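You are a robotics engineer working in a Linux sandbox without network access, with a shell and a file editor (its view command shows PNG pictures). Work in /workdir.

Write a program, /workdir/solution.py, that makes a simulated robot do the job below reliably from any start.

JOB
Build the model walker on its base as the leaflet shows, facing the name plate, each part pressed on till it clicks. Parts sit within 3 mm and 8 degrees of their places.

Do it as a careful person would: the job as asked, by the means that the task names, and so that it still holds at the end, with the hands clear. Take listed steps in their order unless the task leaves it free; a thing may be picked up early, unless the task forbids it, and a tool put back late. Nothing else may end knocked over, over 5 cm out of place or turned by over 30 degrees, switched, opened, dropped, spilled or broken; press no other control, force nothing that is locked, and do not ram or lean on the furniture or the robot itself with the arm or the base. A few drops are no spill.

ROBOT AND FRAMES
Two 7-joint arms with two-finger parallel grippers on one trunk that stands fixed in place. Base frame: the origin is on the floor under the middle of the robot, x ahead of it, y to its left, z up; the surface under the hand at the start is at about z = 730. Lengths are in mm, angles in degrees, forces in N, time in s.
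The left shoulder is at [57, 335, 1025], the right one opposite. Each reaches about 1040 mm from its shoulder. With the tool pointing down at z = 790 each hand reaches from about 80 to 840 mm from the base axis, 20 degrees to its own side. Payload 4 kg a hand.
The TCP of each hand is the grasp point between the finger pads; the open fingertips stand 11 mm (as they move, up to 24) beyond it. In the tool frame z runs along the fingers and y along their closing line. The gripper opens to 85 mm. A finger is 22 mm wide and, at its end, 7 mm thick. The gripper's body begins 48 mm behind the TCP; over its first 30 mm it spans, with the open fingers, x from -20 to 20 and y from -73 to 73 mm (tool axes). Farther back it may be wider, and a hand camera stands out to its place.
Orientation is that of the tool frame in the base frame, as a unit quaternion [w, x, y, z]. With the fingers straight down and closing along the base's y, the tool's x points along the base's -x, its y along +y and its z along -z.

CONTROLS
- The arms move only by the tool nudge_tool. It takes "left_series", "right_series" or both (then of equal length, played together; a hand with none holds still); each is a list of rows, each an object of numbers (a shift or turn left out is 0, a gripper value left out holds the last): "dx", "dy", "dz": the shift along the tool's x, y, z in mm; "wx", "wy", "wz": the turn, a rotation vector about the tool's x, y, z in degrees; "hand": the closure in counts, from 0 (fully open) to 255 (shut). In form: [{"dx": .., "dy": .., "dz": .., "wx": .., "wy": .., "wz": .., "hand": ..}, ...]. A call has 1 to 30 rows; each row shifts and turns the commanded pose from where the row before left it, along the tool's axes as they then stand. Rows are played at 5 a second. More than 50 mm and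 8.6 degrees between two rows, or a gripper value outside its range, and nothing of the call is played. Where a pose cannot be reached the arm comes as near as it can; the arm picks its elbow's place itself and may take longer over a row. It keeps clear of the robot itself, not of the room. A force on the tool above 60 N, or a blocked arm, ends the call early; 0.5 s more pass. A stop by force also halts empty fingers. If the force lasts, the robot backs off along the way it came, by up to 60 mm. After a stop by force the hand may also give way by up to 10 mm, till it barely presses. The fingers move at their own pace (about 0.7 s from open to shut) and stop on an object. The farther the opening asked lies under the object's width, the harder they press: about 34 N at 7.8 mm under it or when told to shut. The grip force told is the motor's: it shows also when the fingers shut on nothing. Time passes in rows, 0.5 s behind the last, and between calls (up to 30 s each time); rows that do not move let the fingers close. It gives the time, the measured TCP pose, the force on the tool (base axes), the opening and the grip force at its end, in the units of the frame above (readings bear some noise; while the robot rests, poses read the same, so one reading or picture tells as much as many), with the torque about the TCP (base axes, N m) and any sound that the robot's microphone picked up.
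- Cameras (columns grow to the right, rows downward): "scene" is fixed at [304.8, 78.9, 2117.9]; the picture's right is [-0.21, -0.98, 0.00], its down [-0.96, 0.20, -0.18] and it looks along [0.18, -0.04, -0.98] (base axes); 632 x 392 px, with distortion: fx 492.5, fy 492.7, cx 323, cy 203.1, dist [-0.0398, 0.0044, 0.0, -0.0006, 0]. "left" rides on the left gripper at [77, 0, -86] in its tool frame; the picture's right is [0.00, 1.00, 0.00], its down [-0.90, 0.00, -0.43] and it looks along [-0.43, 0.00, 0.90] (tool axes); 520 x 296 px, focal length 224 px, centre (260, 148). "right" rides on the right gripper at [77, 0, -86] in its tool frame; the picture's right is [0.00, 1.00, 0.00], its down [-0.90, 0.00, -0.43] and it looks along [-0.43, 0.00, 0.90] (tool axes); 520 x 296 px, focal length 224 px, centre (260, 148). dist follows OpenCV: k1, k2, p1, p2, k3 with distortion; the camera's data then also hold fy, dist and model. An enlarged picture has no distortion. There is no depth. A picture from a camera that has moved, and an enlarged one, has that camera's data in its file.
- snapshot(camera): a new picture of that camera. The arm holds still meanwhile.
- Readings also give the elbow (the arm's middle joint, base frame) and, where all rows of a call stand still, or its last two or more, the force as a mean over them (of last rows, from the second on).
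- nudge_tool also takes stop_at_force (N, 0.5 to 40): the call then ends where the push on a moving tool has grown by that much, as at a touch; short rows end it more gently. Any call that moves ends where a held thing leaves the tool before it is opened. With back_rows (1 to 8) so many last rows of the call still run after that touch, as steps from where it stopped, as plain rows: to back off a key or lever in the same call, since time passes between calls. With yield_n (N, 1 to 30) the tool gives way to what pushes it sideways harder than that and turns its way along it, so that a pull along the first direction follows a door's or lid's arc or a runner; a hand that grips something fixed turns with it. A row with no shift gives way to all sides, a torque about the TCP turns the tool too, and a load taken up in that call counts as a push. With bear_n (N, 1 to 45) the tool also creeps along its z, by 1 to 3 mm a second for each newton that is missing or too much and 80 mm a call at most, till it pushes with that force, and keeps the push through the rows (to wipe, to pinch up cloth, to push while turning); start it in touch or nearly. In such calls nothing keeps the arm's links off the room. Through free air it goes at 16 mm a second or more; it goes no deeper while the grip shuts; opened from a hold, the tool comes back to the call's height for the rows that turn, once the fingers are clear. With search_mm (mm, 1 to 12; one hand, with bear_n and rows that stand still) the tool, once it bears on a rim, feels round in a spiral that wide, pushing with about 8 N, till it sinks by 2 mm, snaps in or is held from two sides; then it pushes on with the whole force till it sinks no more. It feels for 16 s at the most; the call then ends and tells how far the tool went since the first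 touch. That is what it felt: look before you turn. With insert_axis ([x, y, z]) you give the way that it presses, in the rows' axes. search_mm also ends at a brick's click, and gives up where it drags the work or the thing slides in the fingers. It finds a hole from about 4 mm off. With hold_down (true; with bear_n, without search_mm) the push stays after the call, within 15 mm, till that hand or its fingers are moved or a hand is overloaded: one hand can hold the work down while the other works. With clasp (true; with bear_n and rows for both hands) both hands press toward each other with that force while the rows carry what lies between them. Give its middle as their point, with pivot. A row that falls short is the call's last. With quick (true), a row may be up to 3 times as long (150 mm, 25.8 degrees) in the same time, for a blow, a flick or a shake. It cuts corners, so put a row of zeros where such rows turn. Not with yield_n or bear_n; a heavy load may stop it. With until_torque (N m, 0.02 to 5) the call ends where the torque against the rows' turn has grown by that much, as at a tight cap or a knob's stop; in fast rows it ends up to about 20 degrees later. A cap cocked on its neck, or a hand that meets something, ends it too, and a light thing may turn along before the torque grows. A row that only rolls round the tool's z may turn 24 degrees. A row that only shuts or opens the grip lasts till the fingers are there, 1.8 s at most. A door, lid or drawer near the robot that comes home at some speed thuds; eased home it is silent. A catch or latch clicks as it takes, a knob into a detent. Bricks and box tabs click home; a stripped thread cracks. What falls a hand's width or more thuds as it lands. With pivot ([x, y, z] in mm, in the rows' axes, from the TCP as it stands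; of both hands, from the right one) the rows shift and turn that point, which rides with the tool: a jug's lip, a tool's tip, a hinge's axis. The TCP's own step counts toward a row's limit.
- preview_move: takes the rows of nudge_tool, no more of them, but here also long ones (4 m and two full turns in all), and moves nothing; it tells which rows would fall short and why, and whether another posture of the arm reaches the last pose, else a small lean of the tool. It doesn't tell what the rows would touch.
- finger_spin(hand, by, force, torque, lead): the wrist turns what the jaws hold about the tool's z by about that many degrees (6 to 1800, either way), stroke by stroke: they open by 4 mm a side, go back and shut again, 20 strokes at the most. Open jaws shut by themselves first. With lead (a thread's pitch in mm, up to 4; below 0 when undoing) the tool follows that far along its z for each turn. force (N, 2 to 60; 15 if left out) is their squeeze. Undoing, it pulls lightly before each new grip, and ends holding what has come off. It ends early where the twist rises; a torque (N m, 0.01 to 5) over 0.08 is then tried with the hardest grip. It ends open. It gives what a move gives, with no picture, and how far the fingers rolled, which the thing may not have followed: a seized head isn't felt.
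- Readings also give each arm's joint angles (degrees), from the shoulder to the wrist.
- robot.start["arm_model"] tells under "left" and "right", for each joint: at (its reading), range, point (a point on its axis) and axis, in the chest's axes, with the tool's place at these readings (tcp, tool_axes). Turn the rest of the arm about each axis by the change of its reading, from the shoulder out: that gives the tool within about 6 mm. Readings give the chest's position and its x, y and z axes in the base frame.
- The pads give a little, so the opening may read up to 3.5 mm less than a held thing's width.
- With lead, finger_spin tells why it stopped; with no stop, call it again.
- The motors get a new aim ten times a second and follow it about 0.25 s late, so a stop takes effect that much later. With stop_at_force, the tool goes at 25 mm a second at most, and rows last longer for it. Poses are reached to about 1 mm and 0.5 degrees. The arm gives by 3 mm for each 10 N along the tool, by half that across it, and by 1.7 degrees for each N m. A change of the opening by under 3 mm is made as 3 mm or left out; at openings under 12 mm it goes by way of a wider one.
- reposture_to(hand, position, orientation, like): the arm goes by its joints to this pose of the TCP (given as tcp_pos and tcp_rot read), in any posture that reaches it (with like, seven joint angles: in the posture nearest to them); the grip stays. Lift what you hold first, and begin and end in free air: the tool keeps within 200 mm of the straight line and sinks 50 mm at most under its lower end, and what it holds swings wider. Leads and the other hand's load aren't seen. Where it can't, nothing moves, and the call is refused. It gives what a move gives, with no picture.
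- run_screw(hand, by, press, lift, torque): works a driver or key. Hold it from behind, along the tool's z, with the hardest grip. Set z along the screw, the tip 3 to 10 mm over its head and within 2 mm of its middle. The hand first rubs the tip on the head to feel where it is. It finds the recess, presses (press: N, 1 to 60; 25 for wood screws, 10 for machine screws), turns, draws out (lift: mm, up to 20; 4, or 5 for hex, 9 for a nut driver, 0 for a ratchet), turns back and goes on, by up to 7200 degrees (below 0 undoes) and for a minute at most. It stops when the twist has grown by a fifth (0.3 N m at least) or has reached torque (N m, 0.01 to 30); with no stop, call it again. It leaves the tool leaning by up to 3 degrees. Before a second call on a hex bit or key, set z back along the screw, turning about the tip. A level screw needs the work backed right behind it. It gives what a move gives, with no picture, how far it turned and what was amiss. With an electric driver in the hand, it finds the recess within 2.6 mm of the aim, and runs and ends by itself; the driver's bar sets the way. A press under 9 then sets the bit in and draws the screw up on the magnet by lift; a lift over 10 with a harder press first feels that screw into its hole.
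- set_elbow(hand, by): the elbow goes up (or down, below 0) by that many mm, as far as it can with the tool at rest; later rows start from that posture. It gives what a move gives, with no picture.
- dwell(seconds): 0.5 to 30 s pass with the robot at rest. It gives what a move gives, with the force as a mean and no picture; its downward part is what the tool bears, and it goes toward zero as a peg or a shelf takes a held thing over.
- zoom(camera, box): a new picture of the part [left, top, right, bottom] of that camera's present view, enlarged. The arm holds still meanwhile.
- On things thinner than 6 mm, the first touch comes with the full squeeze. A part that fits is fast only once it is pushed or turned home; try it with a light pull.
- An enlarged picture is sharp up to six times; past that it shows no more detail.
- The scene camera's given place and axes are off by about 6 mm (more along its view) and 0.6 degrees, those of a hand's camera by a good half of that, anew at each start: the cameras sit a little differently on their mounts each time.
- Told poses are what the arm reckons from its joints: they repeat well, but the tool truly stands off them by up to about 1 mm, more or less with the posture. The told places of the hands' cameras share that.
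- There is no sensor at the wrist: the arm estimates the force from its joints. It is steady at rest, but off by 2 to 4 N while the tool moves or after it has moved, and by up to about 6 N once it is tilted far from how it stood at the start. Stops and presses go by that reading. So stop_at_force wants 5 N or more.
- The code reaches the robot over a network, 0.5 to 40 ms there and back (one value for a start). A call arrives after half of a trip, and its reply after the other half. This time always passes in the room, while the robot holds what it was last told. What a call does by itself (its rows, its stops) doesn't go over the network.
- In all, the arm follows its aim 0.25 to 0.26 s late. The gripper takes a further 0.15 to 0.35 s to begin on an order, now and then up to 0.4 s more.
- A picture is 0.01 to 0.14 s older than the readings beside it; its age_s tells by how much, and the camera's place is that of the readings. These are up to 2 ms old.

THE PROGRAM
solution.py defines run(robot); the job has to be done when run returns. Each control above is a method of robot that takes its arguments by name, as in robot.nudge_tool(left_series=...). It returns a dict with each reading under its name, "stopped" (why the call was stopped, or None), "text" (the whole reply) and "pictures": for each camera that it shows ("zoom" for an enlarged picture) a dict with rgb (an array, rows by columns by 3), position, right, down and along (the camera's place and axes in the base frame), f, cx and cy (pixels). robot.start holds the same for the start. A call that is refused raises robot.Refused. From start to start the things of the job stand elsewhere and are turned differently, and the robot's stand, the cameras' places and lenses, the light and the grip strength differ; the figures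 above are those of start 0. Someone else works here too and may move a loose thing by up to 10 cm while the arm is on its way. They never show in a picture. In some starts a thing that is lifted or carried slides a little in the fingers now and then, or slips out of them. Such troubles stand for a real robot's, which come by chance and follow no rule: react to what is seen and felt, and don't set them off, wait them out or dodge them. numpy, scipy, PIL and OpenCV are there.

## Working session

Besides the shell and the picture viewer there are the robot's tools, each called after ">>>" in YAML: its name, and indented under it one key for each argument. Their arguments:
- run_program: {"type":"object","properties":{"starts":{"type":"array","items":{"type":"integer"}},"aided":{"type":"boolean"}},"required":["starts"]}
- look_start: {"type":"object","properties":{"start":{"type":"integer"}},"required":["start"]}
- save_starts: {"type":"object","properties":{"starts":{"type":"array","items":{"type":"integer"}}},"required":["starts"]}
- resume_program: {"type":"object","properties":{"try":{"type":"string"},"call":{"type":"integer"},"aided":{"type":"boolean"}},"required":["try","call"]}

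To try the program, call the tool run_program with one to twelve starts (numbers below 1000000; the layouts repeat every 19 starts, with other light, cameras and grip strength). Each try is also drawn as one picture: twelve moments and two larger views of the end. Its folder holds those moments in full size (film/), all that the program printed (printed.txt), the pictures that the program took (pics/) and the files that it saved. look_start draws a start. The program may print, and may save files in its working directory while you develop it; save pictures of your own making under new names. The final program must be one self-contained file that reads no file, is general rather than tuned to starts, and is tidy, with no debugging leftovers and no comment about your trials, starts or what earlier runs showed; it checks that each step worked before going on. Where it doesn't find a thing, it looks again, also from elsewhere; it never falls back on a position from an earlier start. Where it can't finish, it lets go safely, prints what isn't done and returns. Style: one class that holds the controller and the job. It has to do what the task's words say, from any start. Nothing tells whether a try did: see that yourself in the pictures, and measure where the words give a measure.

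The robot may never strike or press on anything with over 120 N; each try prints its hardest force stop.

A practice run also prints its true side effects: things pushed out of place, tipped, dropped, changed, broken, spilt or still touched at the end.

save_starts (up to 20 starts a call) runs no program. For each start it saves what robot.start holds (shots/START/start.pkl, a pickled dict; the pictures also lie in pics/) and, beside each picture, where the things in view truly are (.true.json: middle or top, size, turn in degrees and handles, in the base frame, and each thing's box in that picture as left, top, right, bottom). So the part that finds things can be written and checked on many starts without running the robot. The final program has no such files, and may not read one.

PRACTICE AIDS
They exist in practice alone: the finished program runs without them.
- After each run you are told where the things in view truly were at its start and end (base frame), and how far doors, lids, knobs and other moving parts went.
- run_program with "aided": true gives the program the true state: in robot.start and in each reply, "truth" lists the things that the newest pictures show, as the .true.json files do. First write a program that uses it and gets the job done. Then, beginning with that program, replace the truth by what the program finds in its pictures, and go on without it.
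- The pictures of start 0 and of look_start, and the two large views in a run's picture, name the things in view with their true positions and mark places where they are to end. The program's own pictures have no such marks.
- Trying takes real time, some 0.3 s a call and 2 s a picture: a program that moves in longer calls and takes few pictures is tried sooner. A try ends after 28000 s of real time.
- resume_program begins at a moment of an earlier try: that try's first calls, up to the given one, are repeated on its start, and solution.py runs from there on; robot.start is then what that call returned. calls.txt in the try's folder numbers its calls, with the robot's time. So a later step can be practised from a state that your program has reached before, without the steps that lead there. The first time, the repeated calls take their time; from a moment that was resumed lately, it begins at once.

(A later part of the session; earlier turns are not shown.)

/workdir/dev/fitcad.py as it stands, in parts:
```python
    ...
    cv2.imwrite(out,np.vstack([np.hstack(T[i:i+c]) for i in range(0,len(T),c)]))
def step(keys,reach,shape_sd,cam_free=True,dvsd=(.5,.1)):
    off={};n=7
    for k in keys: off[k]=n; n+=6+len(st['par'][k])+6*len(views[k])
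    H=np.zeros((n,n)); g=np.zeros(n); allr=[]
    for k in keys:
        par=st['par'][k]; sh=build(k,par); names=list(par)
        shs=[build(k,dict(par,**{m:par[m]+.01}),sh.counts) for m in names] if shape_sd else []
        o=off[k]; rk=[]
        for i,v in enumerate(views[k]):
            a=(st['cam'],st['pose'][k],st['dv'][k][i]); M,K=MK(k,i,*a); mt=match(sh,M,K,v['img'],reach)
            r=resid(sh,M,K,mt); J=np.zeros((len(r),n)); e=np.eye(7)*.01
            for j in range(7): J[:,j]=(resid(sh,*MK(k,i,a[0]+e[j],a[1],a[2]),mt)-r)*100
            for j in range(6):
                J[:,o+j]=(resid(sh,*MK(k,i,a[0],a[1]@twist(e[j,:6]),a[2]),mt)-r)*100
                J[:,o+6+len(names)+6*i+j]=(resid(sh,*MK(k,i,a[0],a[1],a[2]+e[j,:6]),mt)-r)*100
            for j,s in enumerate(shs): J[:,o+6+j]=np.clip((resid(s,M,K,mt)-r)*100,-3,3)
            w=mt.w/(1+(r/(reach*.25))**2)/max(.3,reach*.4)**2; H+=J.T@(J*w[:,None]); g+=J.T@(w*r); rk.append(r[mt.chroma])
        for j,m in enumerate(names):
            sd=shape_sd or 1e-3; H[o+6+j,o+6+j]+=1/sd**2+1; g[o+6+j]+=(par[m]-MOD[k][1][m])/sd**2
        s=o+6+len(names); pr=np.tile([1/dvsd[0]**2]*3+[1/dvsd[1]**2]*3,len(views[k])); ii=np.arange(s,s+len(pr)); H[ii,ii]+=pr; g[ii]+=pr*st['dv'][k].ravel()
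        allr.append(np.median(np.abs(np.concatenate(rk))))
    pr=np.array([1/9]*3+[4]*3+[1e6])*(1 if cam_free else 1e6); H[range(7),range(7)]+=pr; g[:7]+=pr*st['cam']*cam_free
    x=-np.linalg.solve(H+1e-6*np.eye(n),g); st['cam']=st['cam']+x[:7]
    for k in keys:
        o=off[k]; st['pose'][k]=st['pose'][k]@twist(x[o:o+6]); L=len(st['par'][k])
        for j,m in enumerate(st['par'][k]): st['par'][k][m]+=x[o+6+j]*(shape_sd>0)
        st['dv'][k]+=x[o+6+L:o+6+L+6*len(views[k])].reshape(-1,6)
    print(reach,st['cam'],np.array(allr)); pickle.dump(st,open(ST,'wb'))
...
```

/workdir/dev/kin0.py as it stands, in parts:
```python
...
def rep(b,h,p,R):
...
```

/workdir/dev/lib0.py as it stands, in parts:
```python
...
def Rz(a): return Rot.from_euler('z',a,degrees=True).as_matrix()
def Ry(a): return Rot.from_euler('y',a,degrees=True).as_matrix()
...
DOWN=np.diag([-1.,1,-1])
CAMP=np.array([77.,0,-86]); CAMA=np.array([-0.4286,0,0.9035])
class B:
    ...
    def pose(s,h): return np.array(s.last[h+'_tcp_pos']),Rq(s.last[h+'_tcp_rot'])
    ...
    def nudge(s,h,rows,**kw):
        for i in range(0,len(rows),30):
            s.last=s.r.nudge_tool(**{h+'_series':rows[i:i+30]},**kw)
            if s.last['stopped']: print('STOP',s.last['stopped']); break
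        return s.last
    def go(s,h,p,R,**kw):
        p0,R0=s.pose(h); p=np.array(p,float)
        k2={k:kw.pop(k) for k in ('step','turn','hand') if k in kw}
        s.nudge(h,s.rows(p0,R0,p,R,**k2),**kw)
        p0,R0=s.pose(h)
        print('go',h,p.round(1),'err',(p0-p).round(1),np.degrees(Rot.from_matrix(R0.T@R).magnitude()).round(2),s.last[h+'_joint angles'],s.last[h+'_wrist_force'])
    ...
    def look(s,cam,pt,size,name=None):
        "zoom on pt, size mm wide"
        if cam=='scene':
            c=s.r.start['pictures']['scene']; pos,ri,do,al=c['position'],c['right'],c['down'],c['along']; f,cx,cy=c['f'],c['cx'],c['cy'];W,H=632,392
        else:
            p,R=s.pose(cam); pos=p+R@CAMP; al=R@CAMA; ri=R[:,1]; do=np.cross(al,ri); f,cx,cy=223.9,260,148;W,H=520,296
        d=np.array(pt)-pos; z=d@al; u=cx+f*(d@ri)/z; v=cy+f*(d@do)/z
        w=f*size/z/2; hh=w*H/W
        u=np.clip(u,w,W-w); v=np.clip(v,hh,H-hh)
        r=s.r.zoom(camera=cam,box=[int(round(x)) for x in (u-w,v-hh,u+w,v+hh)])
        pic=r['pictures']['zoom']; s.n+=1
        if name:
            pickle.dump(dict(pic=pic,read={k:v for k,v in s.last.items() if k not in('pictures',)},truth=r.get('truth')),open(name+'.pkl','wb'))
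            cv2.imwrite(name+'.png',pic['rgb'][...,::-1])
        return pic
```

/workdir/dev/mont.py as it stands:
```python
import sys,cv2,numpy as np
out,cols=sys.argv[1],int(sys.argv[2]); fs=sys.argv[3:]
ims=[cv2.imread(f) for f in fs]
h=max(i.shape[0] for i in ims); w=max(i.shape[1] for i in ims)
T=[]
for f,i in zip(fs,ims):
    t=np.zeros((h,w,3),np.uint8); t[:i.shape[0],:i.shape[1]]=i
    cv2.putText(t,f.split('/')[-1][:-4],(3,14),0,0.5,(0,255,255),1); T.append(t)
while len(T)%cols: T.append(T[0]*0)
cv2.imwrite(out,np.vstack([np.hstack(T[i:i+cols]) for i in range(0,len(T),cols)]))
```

View /tmp/b.png

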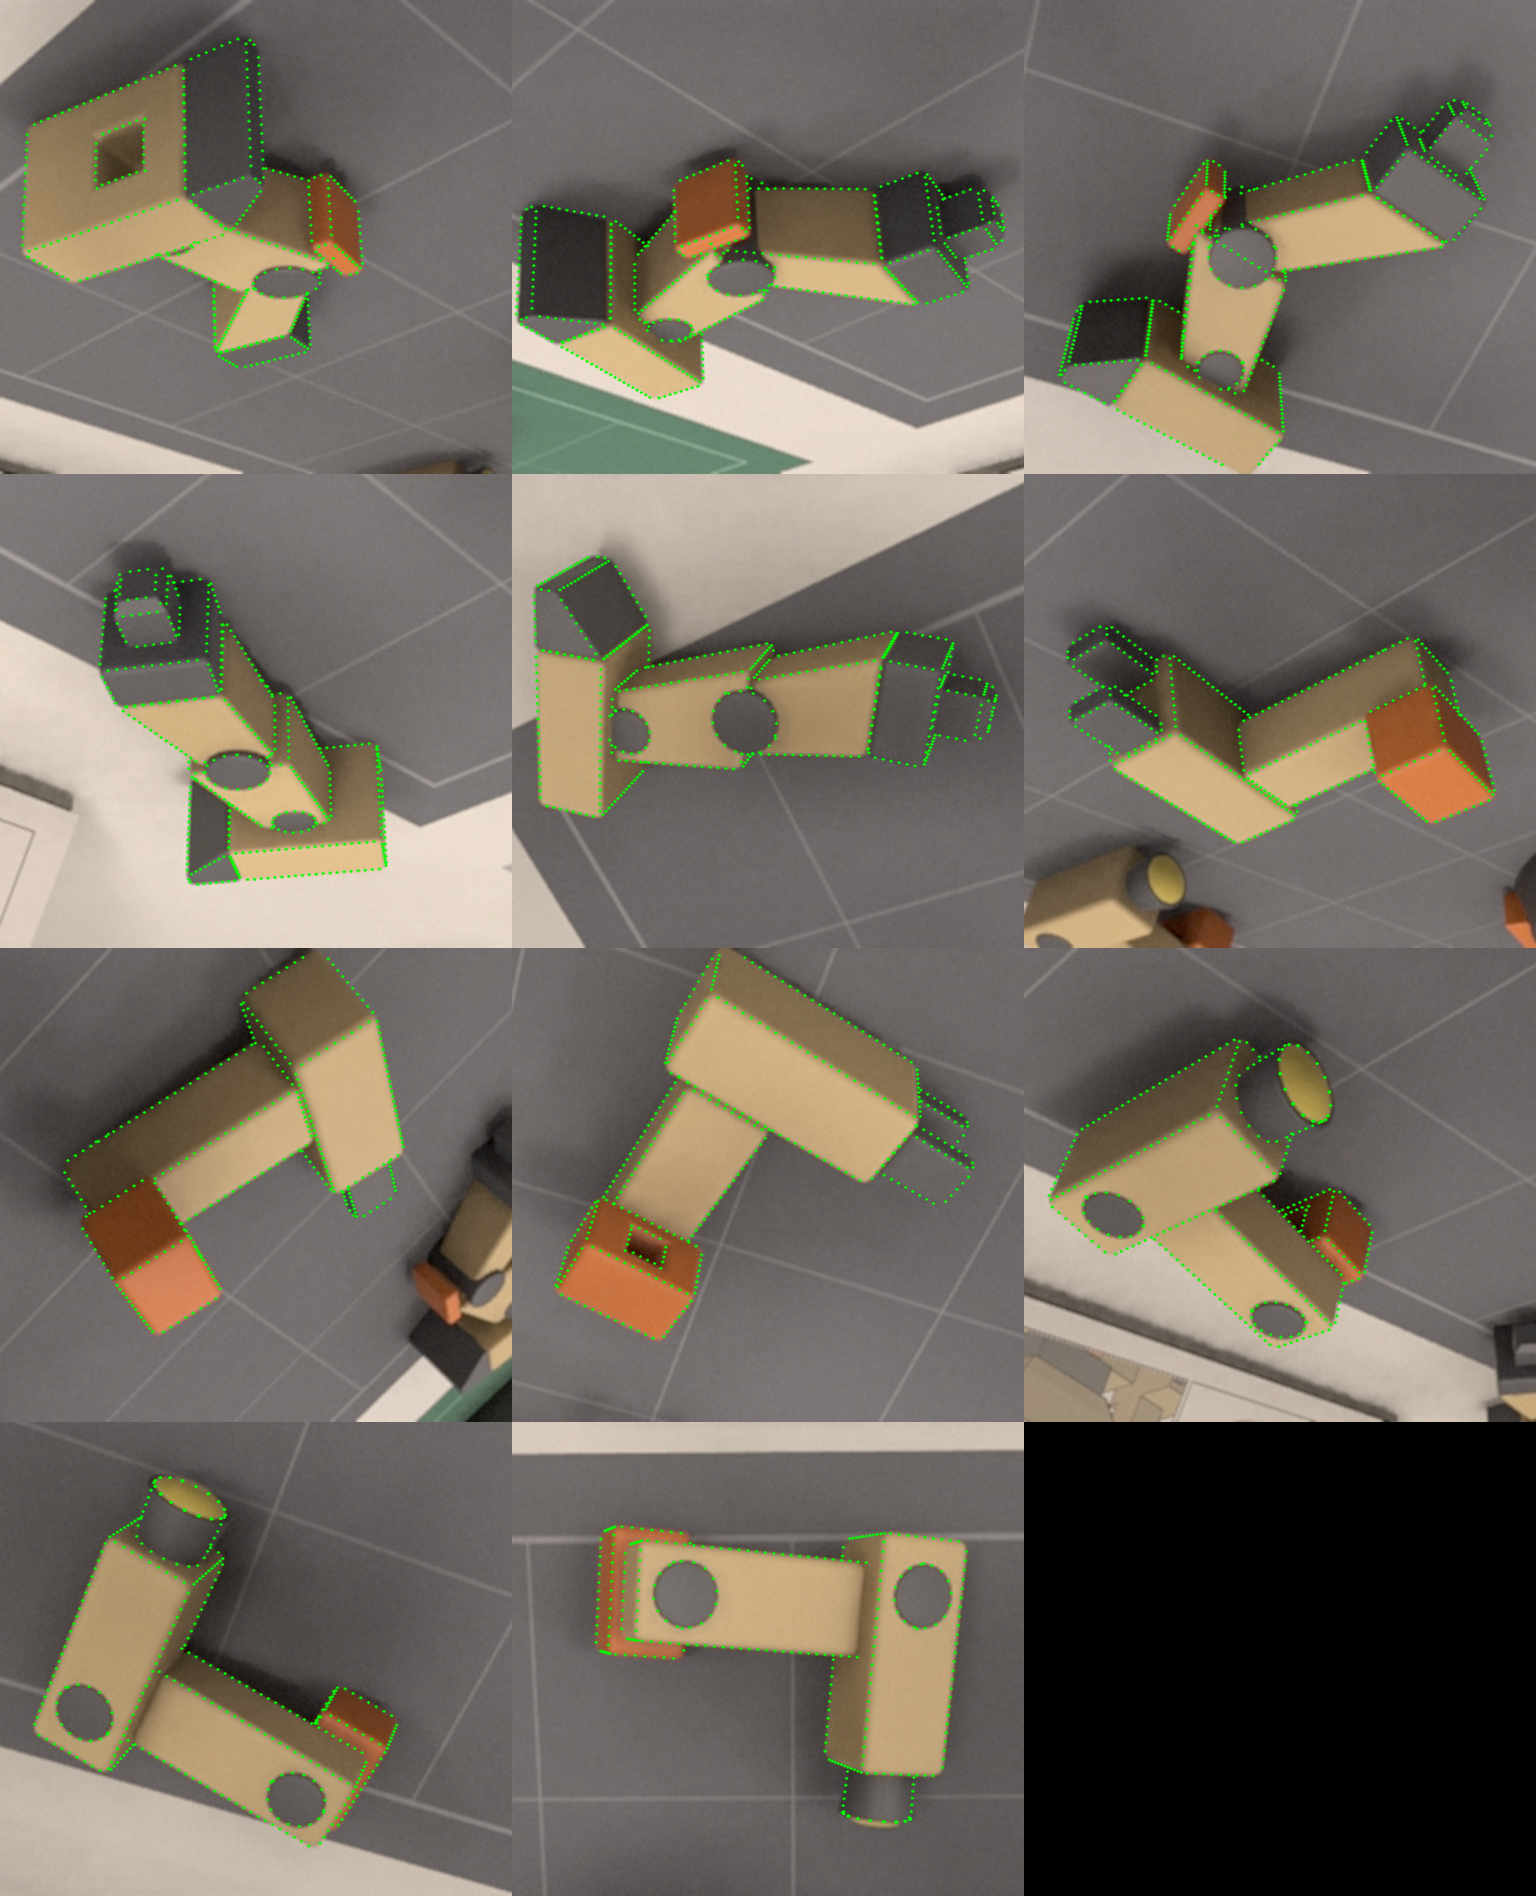

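```bash
cd /workdir/dev; sed -i 's/sd=shape_sd or 1e-3;/sd=(shape_sd or 1e-3) if m not in FIX else 1e-3;/; s/^def step/FIX=("r","r2x")\ndef step/' fitcad.py; python3 fitcad.py "
from cad import *
st['pose']['straight']=st['pose']['straight']@frame([0,1,0])
for m in ('f0','f1','ty','s0y','s1y','by','ay'): st['par']['straight'][m]-=1
MOD['straight'][1].update(f0=-12,f1=19,ty=-23,s0y=2,s1y=-5,by=-12,hw=10)
MOD['bent'][1].update(f0=-12,f1=19,ty=-23,s0y=2,s1y=-8,by=12,hw=10)
for k in MOD:
    if 'r' in st['par'][k]: st['par'][k]['r']=1
for r in (1.5,1,1,.7,.7,.7,.7,.7): step(list(MOD),r,3,dvsd=(.4,.05))
show(MOD)
save_tiles(sum([draw(k,0,[0,3,5]) for k in ['base','hip','torso','head']],[]),'/tmp/a.png')
" | tail -17
```

```text
0.7 [ 0.4  -3.16 -2.66 -0.22 -0.05  0.3  -0.  ] [0.08 0.06 0.06 0.06 0.04 0.06 0.06 0.07]
bent size [23.82 43.64 79.55] centre [ 653.34 -192.19  740.49] low 730.16 up [ 1.    0.   -0.06] dv [0.11 0.11 0.12 0.01 0.02 0.02]
    fw=23.82 f0=-12.04 f1=19.12 fh=13.06 r=1.00 r2=0.10 tw=23.58 ty=-22.90 th=3.60 s0y=2.10 s0w=13.04 s0d=13.91 kz=38.15 s1x=0.21 s1y=-8.15 s1w=15.63 s1d=19.13 t0w=12.65 t0d=14.10 bz=60.17 bx=-0.04 by=11.84 t1w=16.09 t1d=17.39 bw=16.67 bd=17.81 top=70.33 pw=8.10 ph=9.20 pt=5.45 pc=1.85 ay=2.01 az=16.06 aw=15.15 ar=4.46 kz2=38.26 kw=17.17 kr=6.01 hw=9.48 o0=-20.23 o1=-16.10 ox=0.16 ow=14.19 oz0=32.17 oz1=45.13
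straight size [23.61 41.91 79.45] centre [749.27 110.98 740.31] low 730.18 up [ 1.   -0.   -0.07] dv [0.12 0.08 0.15 0.01 0.02 0.02]
    fw=23.61 f0=-11.90 f1=19.23 fh=12.94 r=1.00 r2=0.30 tw=23.21 ty=-22.68 th=4.16 s0y=2.21 s0w=13.11 s0d=13.89 kz=38.20 s1x=0.24 s1y=-4.91 s1w=15.91 s1d=19.00 t0w=12.59 t0d=14.21 bz=60.30 bx=0.30 by=-11.94 t1w=15.92 t1d=17.84 bw=16.89 bd=17.88 top=70.36 pw=8.15 ph=9.07 pt=5.56 pc=1.95 ay=2.12 az=16.07 aw=15.32 ar=4.42 kz2=38.26 kw=17.60 kr=5.95 hw=10.43
claw size [33.73 55.08 58.24] centre [623.52 -81.16 745.4 ] low 729.99 up [ 0.99  0.01 -0.14] dv [0.11 0.14 0.14 0.01 0.01 0.01]
    w0=14.30 d0=21.93 h0=13.91 r=1.00 uz0=-27.90 ux0=14.10 uy0=-0.10 uw0=13.12 ud0=16.33 uz1=11.83 ux1=14.32 uw1=13.21 ud1=15.91 fx=17.03 fw=19.08 f0=-28.21 f1=12.85 fz0=-44.33 fz1=-28.40 hw=7.39 d1z=3.05 d1x=21.88 d1r=6.01 d2y=0.00 d2z=-37.50 d2x=26.30 cx=6.63 cw=4.08 c0=-42.23 cz0=-41.09 cz1=-31.40
lamp size [34.12 50.05 58.4 ] centre [727.11 -24.83 741.96] low 730.38 up [0.95 0.   0.31] dv [0.08 0.1  0.22 0.01 0.01 0.01]
    w0=14.04 d0=21.98 h0=14.03 r=1.00 uz0=-30.03 ux0=13.94 uy0=0.09 uw0=12.66 ud0=16.37 uz1=11.83 ux1=14.22 uw1=13.57 ud1=16.07 fx=17.08 fw=19.00 f0=-28.00 f1=12.97 fz0=-44.36 fz1=-28.29 hw=9.16 d1z=3.83 d1x=21.61 d1r=5.48 d2y=3.09 d2z=-36.41 d2x=27.10 lz=-36.37 l0=-37.08 l1=-37.08 lr0=6.10 lr1=6.42 lr2=6.41
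hip size [62.26 27.74 24.68] centre [406.38 -37.05 743.03] low 730.68 up [0. 0. 1.] dv [0.09 0.09 0.09 0.01 0.01 0.01]
    w=62.26 d=24.16 h=15.49 r=1.00 ow=19.79 o0=-15.66 oz0=0.66 oz1=14.69 pw=9.85 ph=9.19 pt=7.83 pc=1.97
head size [26.11 28.06 20.39] centre [ 433.14 -190.5   740.81] low 730.55 up [0.   0.01 1.  ] dv [0.1  0.14 0.25 0.01 0.   0.  ]
    w=26.11 d=26.05 h=12.76 r=1.00 top=20.39 ty=1.88 tw=20.61 td=18.75 ow=20.90 o0=-15.04 oz0=3.88 oz1=10.90
torso size [76.39 43.13 52.16] centre [518.1  -72.04 755.26] low 729.12 up [-0.  0.  1.] dv [0.11 0.13 0.15 0.01 0.01 0.01]
    ww=32.24 wd=25.48 z0=13.16 r=1.00 y0=-0.06 w0=38.87 d0=30.34 z1=21.58 y1=-1.62 w1=48.23 d1=35.34 z2=36.78 z3=42.89 y3=0.83 w3=42.77 d3=30.71 bw=29.99 b1=23.79 bz0=14.80 bz1=38.91 pw=7.85 ph=9.27 pt=5.76 pc=2.03 ox0=-20.08 ox1=4.80 oz0=22.34 oz1=35.46 lx=38.19 ld=16.03 lz0=19.01 lz1=28.91 sx=32.19 sw=5.98 sh=6.59 st=6.18
base size [124.97 125.38  22.68] centre [606.11  84.2  741.62] low 730.21 up [0. 0. 1.] dv [0.14 0.29 0.7  0.02 0.01 0.01]
    r0=62.48 h=13.10 r1=58.01 r2=56.02 h2=14.04 ow=40.56 o0=-62.89 o1=-57.91 oz0=1.73 oz1=11.99 x1=-21.07 y1=-12.06 x2=21.14 y2=12.05 pw=7.72 ph=8.64 pt=5.79 pc=1.84
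```

View /tmp/a.png

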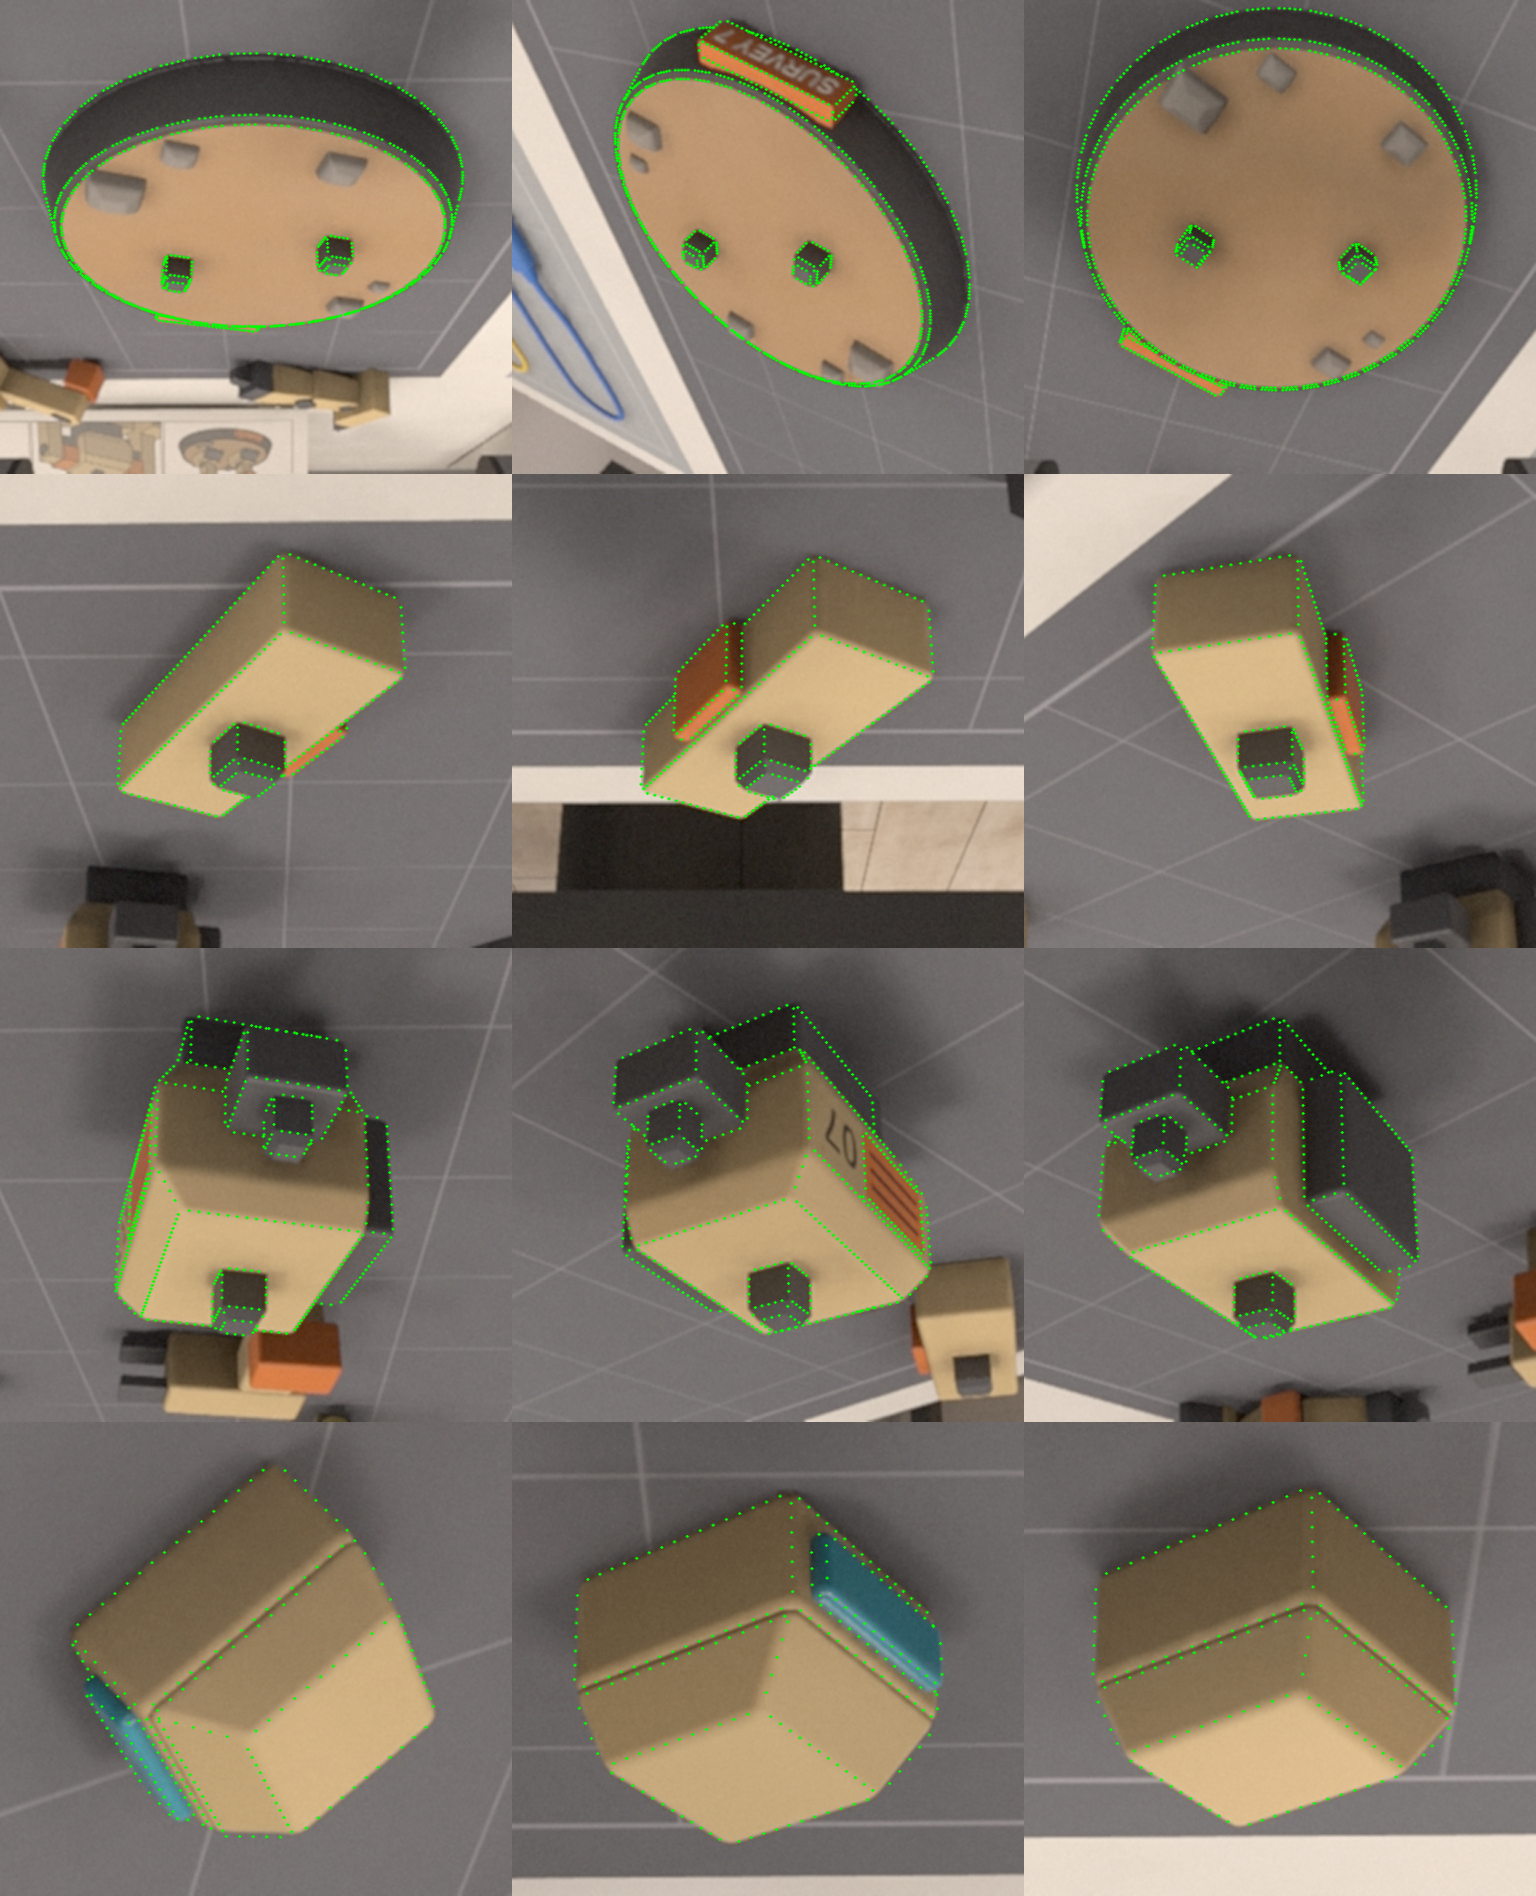

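```bash
cd /workdir; python3 - <<'E'
import json,glob,pickle
seen={}
for s in range(19):
    row={}
    for f in glob.glob(f'shots/{s}/pics/*.true.json'):
        for t in json.load(open(f))['things']:
            if not any(k in t['name'] for k in('model b','model h','model l','model t',' arm','plug','lead','key ')) and not t['name'].endswith('key'): row[t['name']]=t
            if t['name']=='blue patch lead': row['bl']=t
    print(s,{k:(v['centre'],v.get('yaw')) for k,v in row.items()})
    seen.update(row)
for k,v in seen.items(): print(v)
E
cat > dev/e4.py <<'E'
def run(robot):
    b=B(robot)
    b.go('left',[520,170,930],DOWN)
    R=Rz(90)@Ry(-70)@DOWN@Rz(180)
    R=Rz(90)@Ry(-55)@DOWN
    p=np.array([520,-110,990.])-R@CAMP
    print(rep(b,'right',p,R))
    for yaw in (0,90):
        b.go('left',[520,170,930],Rz(-yaw)@DOWN)
        for c in ((0,255) if yaw==0 else (0,60,120,160,190,220,255)):
            b.nudge('left',[{'hand':c}]); print(c,b.last['left_finger_gap'],b.last['left_gripper_force'],b.last['time_s'])
            if c in (0,120,190,255):
                b.look('right',[520,170,970],330,f'g_{yaw}_{c}')
                pic=robot.snapshot(camera='left')['pictures']['left']
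                pickle.dump(dict(pic=pic,read={k:v for k,v in b.last.items() if k!='pictures'}),open(f'own_{c}.pkl','wb')); cv2.imwrite(f'own_{c}.png',pic['rgb'][...,::-1])
        b.look('right',[520,170,1050],620,f'w_{yaw}')
    # the base
    rep(b,'right',np.array([420,-400,1000.]),DOWN)
    b.go('left',[606,84+90,900],DOWN,hand=255)
    b.look('left',[700,400,780],620,'synth')
    b.go('left',[606,84+90,760],DOWN)
    b.go('left',[606,84+68-20,760],DOWN,step=2,stop_at_force=8)
    print(b.last['text'])
    b.go('left',[606,84+68-80,760],DOWN,step=4,stop_at_force=8)
    b.go('left',b.pose('left')[0]+[0,10,150],DOWN)
    robot.snapshot(camera='scene')
E
cat dev/lib0.py dev/kin0.py dev/e4.py > solution.py
```

```text
0 {'bl': ([504.0, 336.0, 733.0], None)}
1 {'bl': ([454.0, 286.0, 733.0], None)}
2 {'bl': ([454.0, 386.0, 733.0], None)}
3 {'bl': ([454.0, 286.0, 733.0], None)}
4 {'bl': ([454.0, 436.0, 733.0], None)}
5 {'bl': ([454.0, 286.0, 733.0], None)}
6 {'bl': ([454.0, 386.0, 733.0], None)}
7 {'bl': ([454.0, 286.0, 733.0], None)}
8 {'bl': ([454.0, 286.0, 733.0], None)}
9 {'bl': ([454.0, 286.0, 733.0], None)}
10 {'bl': ([504.0, 336.0, 733.0], None)}
11 {'bl': ([504.0, 236.0, 733.0], None)}
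12 {'bl': ([504.0, 386.0, 733.0], None)}
13 {'bl': ([504.0, 336.0, 733.0], None)}
14 {'bl': ([504.0, 386.0, 733.0], None)}
15 {'bl': ([504.0, 386.0, 733.0], None)}
16 {'bl': ([454.0, 286.0, 733.0], None)}
17 {'bl': ([504.0, 286.0, 733.0], None)}
18 {'bl': ([504.0, 286.0, 733.0], None)}
{'name': 'blue patch lead', 'centre': [504.0, 286.0, 733.0], 'corners': [[454.0, 301.0, 732.0], [451.0, 269.0, 732.0], [571.0, 265.0, 736.0], [571.0, 307.0, 736.0]], 'top_z': 736.0, 'box': [297, 50, 328, 124]}
```

>>> run_program:
  starts: [3]

```text
start 3: the program crashed; ended at 14 s after 10 calls; force stops 0; side effects: none; picture: runs/006_start3/film.png
truly, at the start (base frame, mm): model base middle [606.0, 84.0, 741.0], turned 73.0 degrees; bent model leg middle [653.0, -193.0, 740.0], turned 75.0 degrees; straight model leg middle [749.0, 110.0, 740.0], turned -125.0 degrees; model hip block middle [406.0, -38.0, 742.0], turned 148.0 degrees; model torso middle [518.0, -72.0, 755.0], turned -15.0 degrees; claw arm middle [623.0, -82.0, 745.0], turned 168.0 degrees; lamp arm middle [727.0, -25.0, 742.0], turned -95.0 degrees; model head middle [433.0, -191.0, 740.0], turned 35.0 degrees; black piano key middle [478.0, -346.0, 744.0], turned -93.0 degrees; blue patch lead middle [454.0, 286.0, 733.0]; blue plug middle [546.0, 265.0, 736.0], turned -90.0 degrees; blue plug middle [546.0, 307.0, 736.0], turned -90.0 degrees; black piano key middle [638.0, -331.0, 744.0], turned -93.0 degrees; yellow plug middle [546.0, 357.0, 736.0], turned -90.0 degrees; a piano key middle [459.0, -398.0, 738.0], turned -92.0 degrees; black piano key middle [628.0, -373.0, 744.0], turned -86.0 degrees
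truly, at the end (base frame, mm): model base middle [606.0, 84.0, 741.0], turned 73.0 degrees; bent model leg middle [653.0, -193.0, 740.0], turned 75.0 degrees; straight model leg middle [749.0, 110.0, 740.0], turned -125.0 degrees; model hip block middle [406.0, -38.0, 742.0], turned 148.0 degrees; model torso middle [518.0, -72.0, 755.0], turned -15.0 degrees; claw arm middle [623.0, -82.0, 745.0], turned 168.0 degrees; lamp arm middle [727.0, -25.0, 742.0], turned -95.0 degrees; model head middle [433.0, -191.0, 740.0], turned 35.0 degrees; blue plug middle [546.0, 265.0, 736.0], turned -90.0 degrees; blue patch lead middle [454.0, 286.0, 733.0]; blue plug middle [546.0, 307.0, 736.0], turned -90.0 degrees; yellow plug middle [546.0, 357.0, 736.0], turned -90.0 degrees; yellow patch lead middle [454.0, 378.0, 733.0]; yellow plug middle [546.0, 399.0, 736.0], turned -90.0 degrees; white plug middle [546.0, 449.0, 736.0], turned -90.0 degrees; white patch lead middle [454.0, 471.0, 733.0]
go left [520. 170. 930.] err [0.1 0.4 0.1] 0.16 [-10.7, 40.1, -51.6, 87.1, 32.8, 68.9, 133.6] [-0.7, -1.4, -1.3]
rep right 9.6 [ 0.4 -0.3  0.3] [ 1. -1.  2. -0. -2. -1.  2.] None
True
go left [520. 170. 930.] err [ 0.  -0.6  0.6] 0.16 [-10.6, 40.1, -51.6, 87.1, 32.8, 68.9, 133.4] [-0.5, -1.2, -1.1]
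0 85.2 0.0 12.0
255 0.0 19.1 13.8
Traceback (most recent call last):
  File "solution.py", line 121, in run
    b.look('right',[520,170,1050],620,f'w_{yaw}')
    ~~~~~~^^^^^^^^^^^^^^^^^^^^^^^^^^^^^^^^^^^^^^^
  File "solution.py", line 49, in look
    r=s.r.zoom(camera=cam,box=[int(round(x)) for x in (u-w,v-hh,u+w,v+hh)])
Refused: -1 is not a number from 0 to 520
```

```bash
cd /workdir; R=runs/006_start3; python3 dev/mont.py /tmp/m.png 3 $R/g_0_0.png $R/g_0_255.png $R/w_0.png $R/g_90_0.png $R/g_90_120.png $R/g_90_190.png $R/g_90_255.png $R/w_90.png $R/synth.png $R/own_{0,120,190}.png
```

```text
[ WARN:0@0.022] global loadsave.cpp:275 findDecoder imread_('runs/006_start3/w_0.png'): can't open/read file: check file path/integrity
[ WARN:0@0.022] global loadsave.cpp:275 findDecoder imread_('runs/006_start3/g_90_0.png'): can't open/read file: check file path/integrity
[ WARN:0@0.022] global loadsave.cpp:275 findDecoder imread_('runs/006_start3/g_90_120.png'): can't open/read file: check file path/integrity
[ WARN:0@0.022] global loadsave.cpp:275 findDecoder imread_('runs/006_start3/g_90_190.png'): can't open/read file: check file path/integrity
[ WARN:0@0.022] global loadsave.cpp:275 findDecoder imread_('runs/006_start3/g_90_255.png'): can't open/read file: check file path/integrity
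[ WARN:0@0.022] global loadsave.cpp:275 findDecoder imread_('runs/006_start3/w_90.png'): can't open/read file: check file path/integrity
[ WARN:0@0.022] global loadsave.cpp:275 findDecoder imread_('runs/006_start3/synth.png'): can't open/read file: check file path/integrity
[ WARN:0@0.026] global loadsave.cpp:275 findDecoder imread_('runs/006_start3/own_120.png'): can't open/read file: check file path/integrity
[ WARN:0@0.026] global loadsave.cpp:275 findDecoder imread_('runs/006_start3/own_190.png'): can't open/read file: check file path/integrity
Traceback (most recent call last):
  File "/workdir/dev/mont.py", line 4, in <module>
    h=max(i.shape[0] for i in ims); w=max(i.shape[1] for i in ims)
  File "/workdir/dev/mont.py", line 4, in <genexpr>
    h=max(i.shape[0] for i in ims); w=max(i.shape[1] for i in ims)
          ^^^^^^^
AttributeError: 'NoneType' object has no attribute 'shape'
```

View /tmp/m.png

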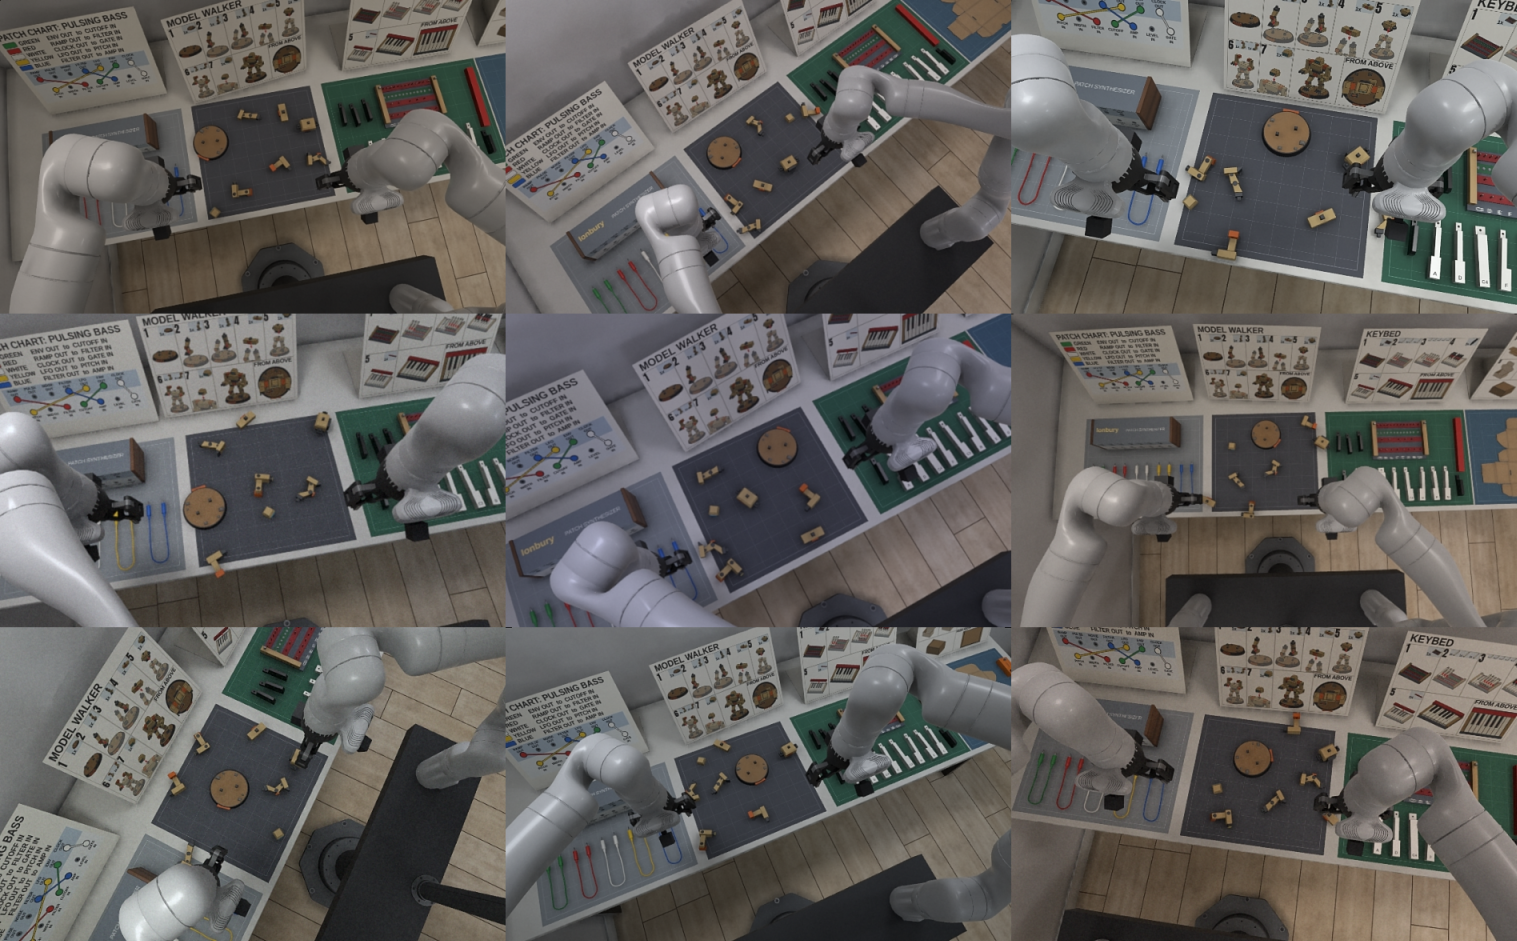

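```bash
cd /workdir; sed -i 's/w=f\*size\/z\/2; hh/w=min(W\/2,f*size\/z\/2); hh/' dev/lib0.py; sed -i 's/R=Rz(90)@Ry(-55)@DOWN/R=Rz(90)@Ry(-64.6)@DOWN/; s/\[520,-110,990.\]/[520,-180,990.]/' dev/e4.py; cat dev/lib0.py dev/kin0.py dev/e4.py > solution.py
```

```text
(no output)
```

>>> run_program:
  starts: [3]
  aided: true

```text
start 3: the program ran to its end; ended at 45 s after 35 calls; force stops 0; side effects: none; picture: runs/007_start3/film.png
truly, at the start (base frame, mm): model base middle [606.0, 84.0, 741.0], turned 73.0 degrees; bent model leg middle [653.0, -193.0, 740.0], turned 75.0 degrees; straight model leg middle [749.0, 110.0, 740.0], turned -125.0 degrees; model hip block middle [406.0, -38.0, 742.0], turned 148.0 degrees; model torso middle [518.0, -72.0, 755.0], turned -15.0 degrees; claw arm middle [623.0, -82.0, 745.0], turned 168.0 degrees; lamp arm middle [727.0, -25.0, 742.0], turned -95.0 degrees; model head middle [433.0, -191.0, 740.0], turned 35.0 degrees; black piano key middle [478.0, -346.0, 744.0], turned -93.0 degrees; blue patch lead middle [454.0, 286.0, 733.0]; blue plug middle [546.0, 265.0, 736.0], turned -90.0 degrees; blue plug middle [546.0, 307.0, 736.0], turned -90.0 degrees; black piano key middle [638.0, -331.0, 744.0], turned -93.0 degrees; yellow plug middle [546.0, 357.0, 736.0], turned -90.0 degrees; a piano key middle [459.0, -398.0, 738.0], turned -92.0 degrees; black piano key middle [628.0, -373.0, 744.0], turned -86.0 degrees
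truly, at the end (base frame, mm): model base middle [607.0, 69.0, 741.0], turned 72.0 degrees; bent model leg middle [653.0, -193.0, 740.0], turned 75.0 degrees; straight model leg middle [749.0, 110.0, 740.0], turned -125.0 degrees; model hip block middle [406.0, -38.0, 742.0], turned 148.0 degrees; model torso middle [518.0, -72.0, 755.0], turned -15.0 degrees; claw arm middle [623.0, -82.0, 745.0], turned 168.0 degrees; lamp arm middle [727.0, -25.0, 742.0], turned -95.0 degrees; model head middle [433.0, -191.0, 740.0], turned 35.0 degrees; blue plug middle [546.0, 265.0, 736.0], turned -90.0 degrees; blue plug middle [546.0, 307.0, 736.0], turned -90.0 degrees; a piano key middle [459.0, -398.0, 738.0], turned -92.0 degrees; d piano key middle [459.0, -450.0, 738.0], turned -89.0 degrees; black piano key middle [478.0, -346.0, 744.0], turned -93.0 degrees; blue patch lead middle [454.0, 286.0, 733.0]; yellow plug middle [546.0, 357.0, 736.0], turned -90.0 degrees; high c piano key middle [459.0, -502.0, 738.0], turned -87.0 degrees
go left [520. 170. 930.] err [0.1 0.4 0.1] 0.16 [-10.7, 40.1, -51.6, 87.1, 32.8, 68.9, 133.6] [-0.7, -1.4, -1.3]
rep right 9.2 [-0.1 -0.6 -0.3] [ 1. -1.  2.  0. -1. -1.  1.] None
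True
go left [520. 170. 930.] err [0.1 0.3 0.4] 0.16 [-10.7, 40.1, -51.6, 87.1, 32.8, 68.9, 133.6] [-0.3, -1.1, -2.3]
0 85.2 0.1 10.6
255 0.0 19.2 13.2
go left [520. 170. 930.] err [-2.2 -0.5 -1. ] 16.42 [-13.4, 82.3, -117.7, 87.8, 82.6, 117.4, 175.5] [0.5, -0.2, -1.1]
0 85.2 0.1 18.1
60 65.2 0.1 19.6
120 45.2 0.1 20.7
160 32.0 0.1 22.1
190 22.0 0.0 23.3
220 11.2 0.0 24.5
255 0.0 27.2 25.6
rep right 33.6 [ 0.6 -0.2 -0.2] [-0.  0.  0. -0. -0. -0. -0.] None
go left [606. 174. 900.] err [ 0.1  0.4 -0.4] 0.36 [-14.0, 72.5, -92.9, 70.6, 74.4, 98.4, 121.5] [0.1, 1.1, -0.9]
go left [606. 174. 760.] err [ 0.3 -0.6  0.1] 0.28 [-15.3, 84.3, -86.9, 77.6, 83.8, 88.4, 118.1] [1.4, -0.4, -0.8]
STOP stopped in row 20 (left hand): the force on the tool changed by as much as was asked; the commanded pose now lies on the row's line, as far along as the tool got
go left [606. 132. 760.] err [0.  6.9 2.1] 0.5 [-11.4, 84.1, -86.8, 75.6, 83.7, 88.0, 116.1] [-0.7, 0.3, 0.7]
time_s: 42.0
left_tcp_pos: [606.0, 138.9, 762.1]
left_tcp_rot: [0.003, 0.001, 1.0, -0.003]
left_wrist_force: [-0.7, 0.3, 0.7]
left_moment: [-0.33, 0.18, -0.18]
left_finger_gap: 0.0
left_gripper_force: 26.3
left_joint angles: [-11.4, 84.1, -86.8, 75.6, 83.7, 88.0, 116.1]
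left_elbow: [467.0, 423.9, 1074.0]
right_tcp_pos: [419.7, -400.2, 1000.1]
right_tcp_rot: [0.0, 0.002, 1.0, 0.002]
right_wrist_force: [-0.9, -0.2, 0.1]
right_moment: [-0.1, -0.16, -0.17]
right_finger_gap: 85.2
right_gripper_force: 0.0
right_joint angles: [-65.1, 36.5, -86.8, 101.6, 37.1, 78.6, 150.5]
right_elbow: [153.2, -557.0, 1367.2]
left joints allow a turn about the tool's z of: [60.0, -360.0]
chest position: [-0.2, -0.1, 1024.8]
chest axes: [[1.0, 0.0, 0.0001], [0.0, 1.0, 0.0], [-0.0001, 0.0, 1.0]]
stopped in row 20 (left hand): the force on the tool changed by as much as was asked; the commanded pose now lies on the row's line, as far along as the tool got
STOP stopped in row 3 (left hand): the force on the tool changed by as much as was asked; the commanded pose now lies on the row's line, as far along as the tool got
go left [606.  72. 760.] err [-0.3 66.9  0.4] 0.26 [-11.3, 84.0, -86.3, 75.5, 83.4, 87.7, 116.0] [-0.5, -2.2, -0.1]
go left [605.7 148.9 910.4] err [0.3 0.2 0.6] 0.26 [-10.7, 71.9, -93.2, 67.7, 74.1, 99.5, 121.1] [0.3, -0.2, -0.3]
```

```bash
cd /workdir; R=runs/007_start3; head -16 $R/printed.txt; python3 dev/mont.py /tmp/m.png 3 $R/g_0_0.png $R/g_0_255.png $R/w_0.png $R/g_90_0.png $R/g_90_120.png $R/g_90_190.png $R/g_90_255.png $R/w_90.png $R/synth.png $R/own_{0,120,190}.png; python3 -c "
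import pickle
for t in pickle.load(open('$R/synth.pkl','rb'))['truth']:
    if 'model' not in t['name'] and 'plug' not in t['name'] and 'lead' not in t['name']: print(t)
import glob
S={}
for f in glob.glob('runs/00[45]*/*.pkl'):
    for t in pickle.load(open(f,'rb'))['truth']:
        if not any(k in t['name'] for k in ('model b','model h','model l','model t',' arm','plug','lead')): S[f[5:8],t['name']]=t
for k,t in S.items(): print(k,t.get('centre'),t.get('size'),t.get('yaw'),t.get('tilt'),t.get('foot_top_z'))
"
```

```text
go left [520. 170. 930.] err [0.1 0.4 0.1] 0.16 [-10.7, 40.1, -51.6, 87.1, 32.8, 68.9, 133.6] [-0.7, -1.4, -1.3]
rep right 9.2 [-0.1 -0.6 -0.3] [ 1. -1.  2.  0. -1. -1.  1.] None
True
go left [520. 170. 930.] err [0.1 0.3 0.4] 0.16 [-10.7, 40.1, -51.6, 87.1, 32.8, 68.9, 133.6] [-0.3, -1.1, -2.3]
0 85.2 0.1 10.6
255 0.0 19.2 13.2
go left [520. 170. 930.] err [-2.2 -0.5 -1. ] 16.42 [-13.4, 82.3, -117.7, 87.8, 82.6, 117.4, 175.5] [0.5, -0.2, -1.1]
0 85.2 0.1 18.1
60 65.2 0.1 19.6
120 45.2 0.1 20.7
160 32.0 0.1 22.1
190 22.0 0.0 23.3
220 11.2 0.0 24.5
255 0.0 27.2 25.6
rep right 33.6 [ 0.6 -0.2 -0.2] [-0.  0.  0. -0. -0. -0. -0.] None
go left [606. 174. 900.] err [ 0.1  0.4 -0.4] 0.36 [-14.0, 72.5, -92.9, 70.6, 74.4, 98.4, 121.5] [0.1, 1.1, -0.9]
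{'name': 'claw arm', 'centre': [623.0, -82.0, 745.0], 'size': [34.0, 55.0, 58.0], 'yaw': 168.0, 'tilt': 99, 'foot_top_z': [724.0, 766.0]}
{'name': 'lamp arm', 'centre': [727.0, -25.0, 742.0], 'size': [34.0, 50.0, 58.0], 'yaw': -95.0, 'tilt': 72, 'foot_top_z': [716.0, 767.0]}
{'name': 'a piano key', 'centre': [459.0, -398.0, 738.0], 'size': [22.0, 135.0, 17.0], 'yaw': -92.0, 'tilt': 0, 'foot_top_z': [730.0, 747.0]}
{'name': 'd piano key', 'centre': [459.0, -450.0, 738.0], 'size': [22.0, 135.0, 17.0], 'yaw': -89.0, 'tilt': 0, 'foot_top_z': [730.0, 747.0]}
{'name': 'black piano key', 'centre': [478.0, -346.0, 744.0], 'size': [12.0, 86.0, 28.0], 'yaw': -93.0, 'tilt': 0, 'foot_top_z': [730.0, 758.0]}
{'name': 'high c piano key', 'centre': [459.0, -502.0, 738.0], 'size': [22.0, 135.0, 17.0], 'yaw': -87.0, 'tilt': 0, 'foot_top_z': [730.0, 747.0]}
('005', 'black piano key') [638.0, -419.0, 744.0] [12.0, 86.0, 28.0] -88.0 0 [730.0, 758.0]
('005', 'model walker leaflet') [904.0, -95.0, 863.0] [420.0, 193.0, 265.0] -91.0 0 [730.0, 995.0]
('005', 'a piano key') [459.0, -398.0, 738.0] [22.0, 135.0, 17.0] -92.0 0 [730.0, 747.0]
('005', 'd piano key') [459.0, -450.0, 738.0] [22.0, 135.0, 17.0] -89.0 0 [730.0, 747.0]
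('005', 'high c piano key') [459.0, -502.0, 738.0] [22.0, 135.0, 17.0] -87.0 0 [730.0, 747.0]
('005', 'f piano key') [459.0, -554.0, 738.0] [22.0, 135.0, 17.0] -92.0 0 [730.0, 747.0]
('004', 'black piano key') [678.0, -323.0, 744.0] [12.0, 86.0, 28.0] -86.0 0 [730.0, 758.0]
('004', 'a piano key') [509.0, -348.0, 738.0] [22.0, 135.0, 17.0] -92.0 0 [730.0, 747.0]
('004', 'd piano key') [509.0, -400.0, 738.0] [22.0, 135.0, 17.0] -89.0 0 [730.0, 747.0]
('004', 'model walker leaflet') [979.0, 6.0, 863.0] [420.0, 193.0, 265.0] -89.0 0 [730.0, 995.0]
('004', 'high c piano key') [509.0, -452.0, 738.0] [22.0, 135.0, 17.0] -87.0 0 [730.0, 747.0]
```

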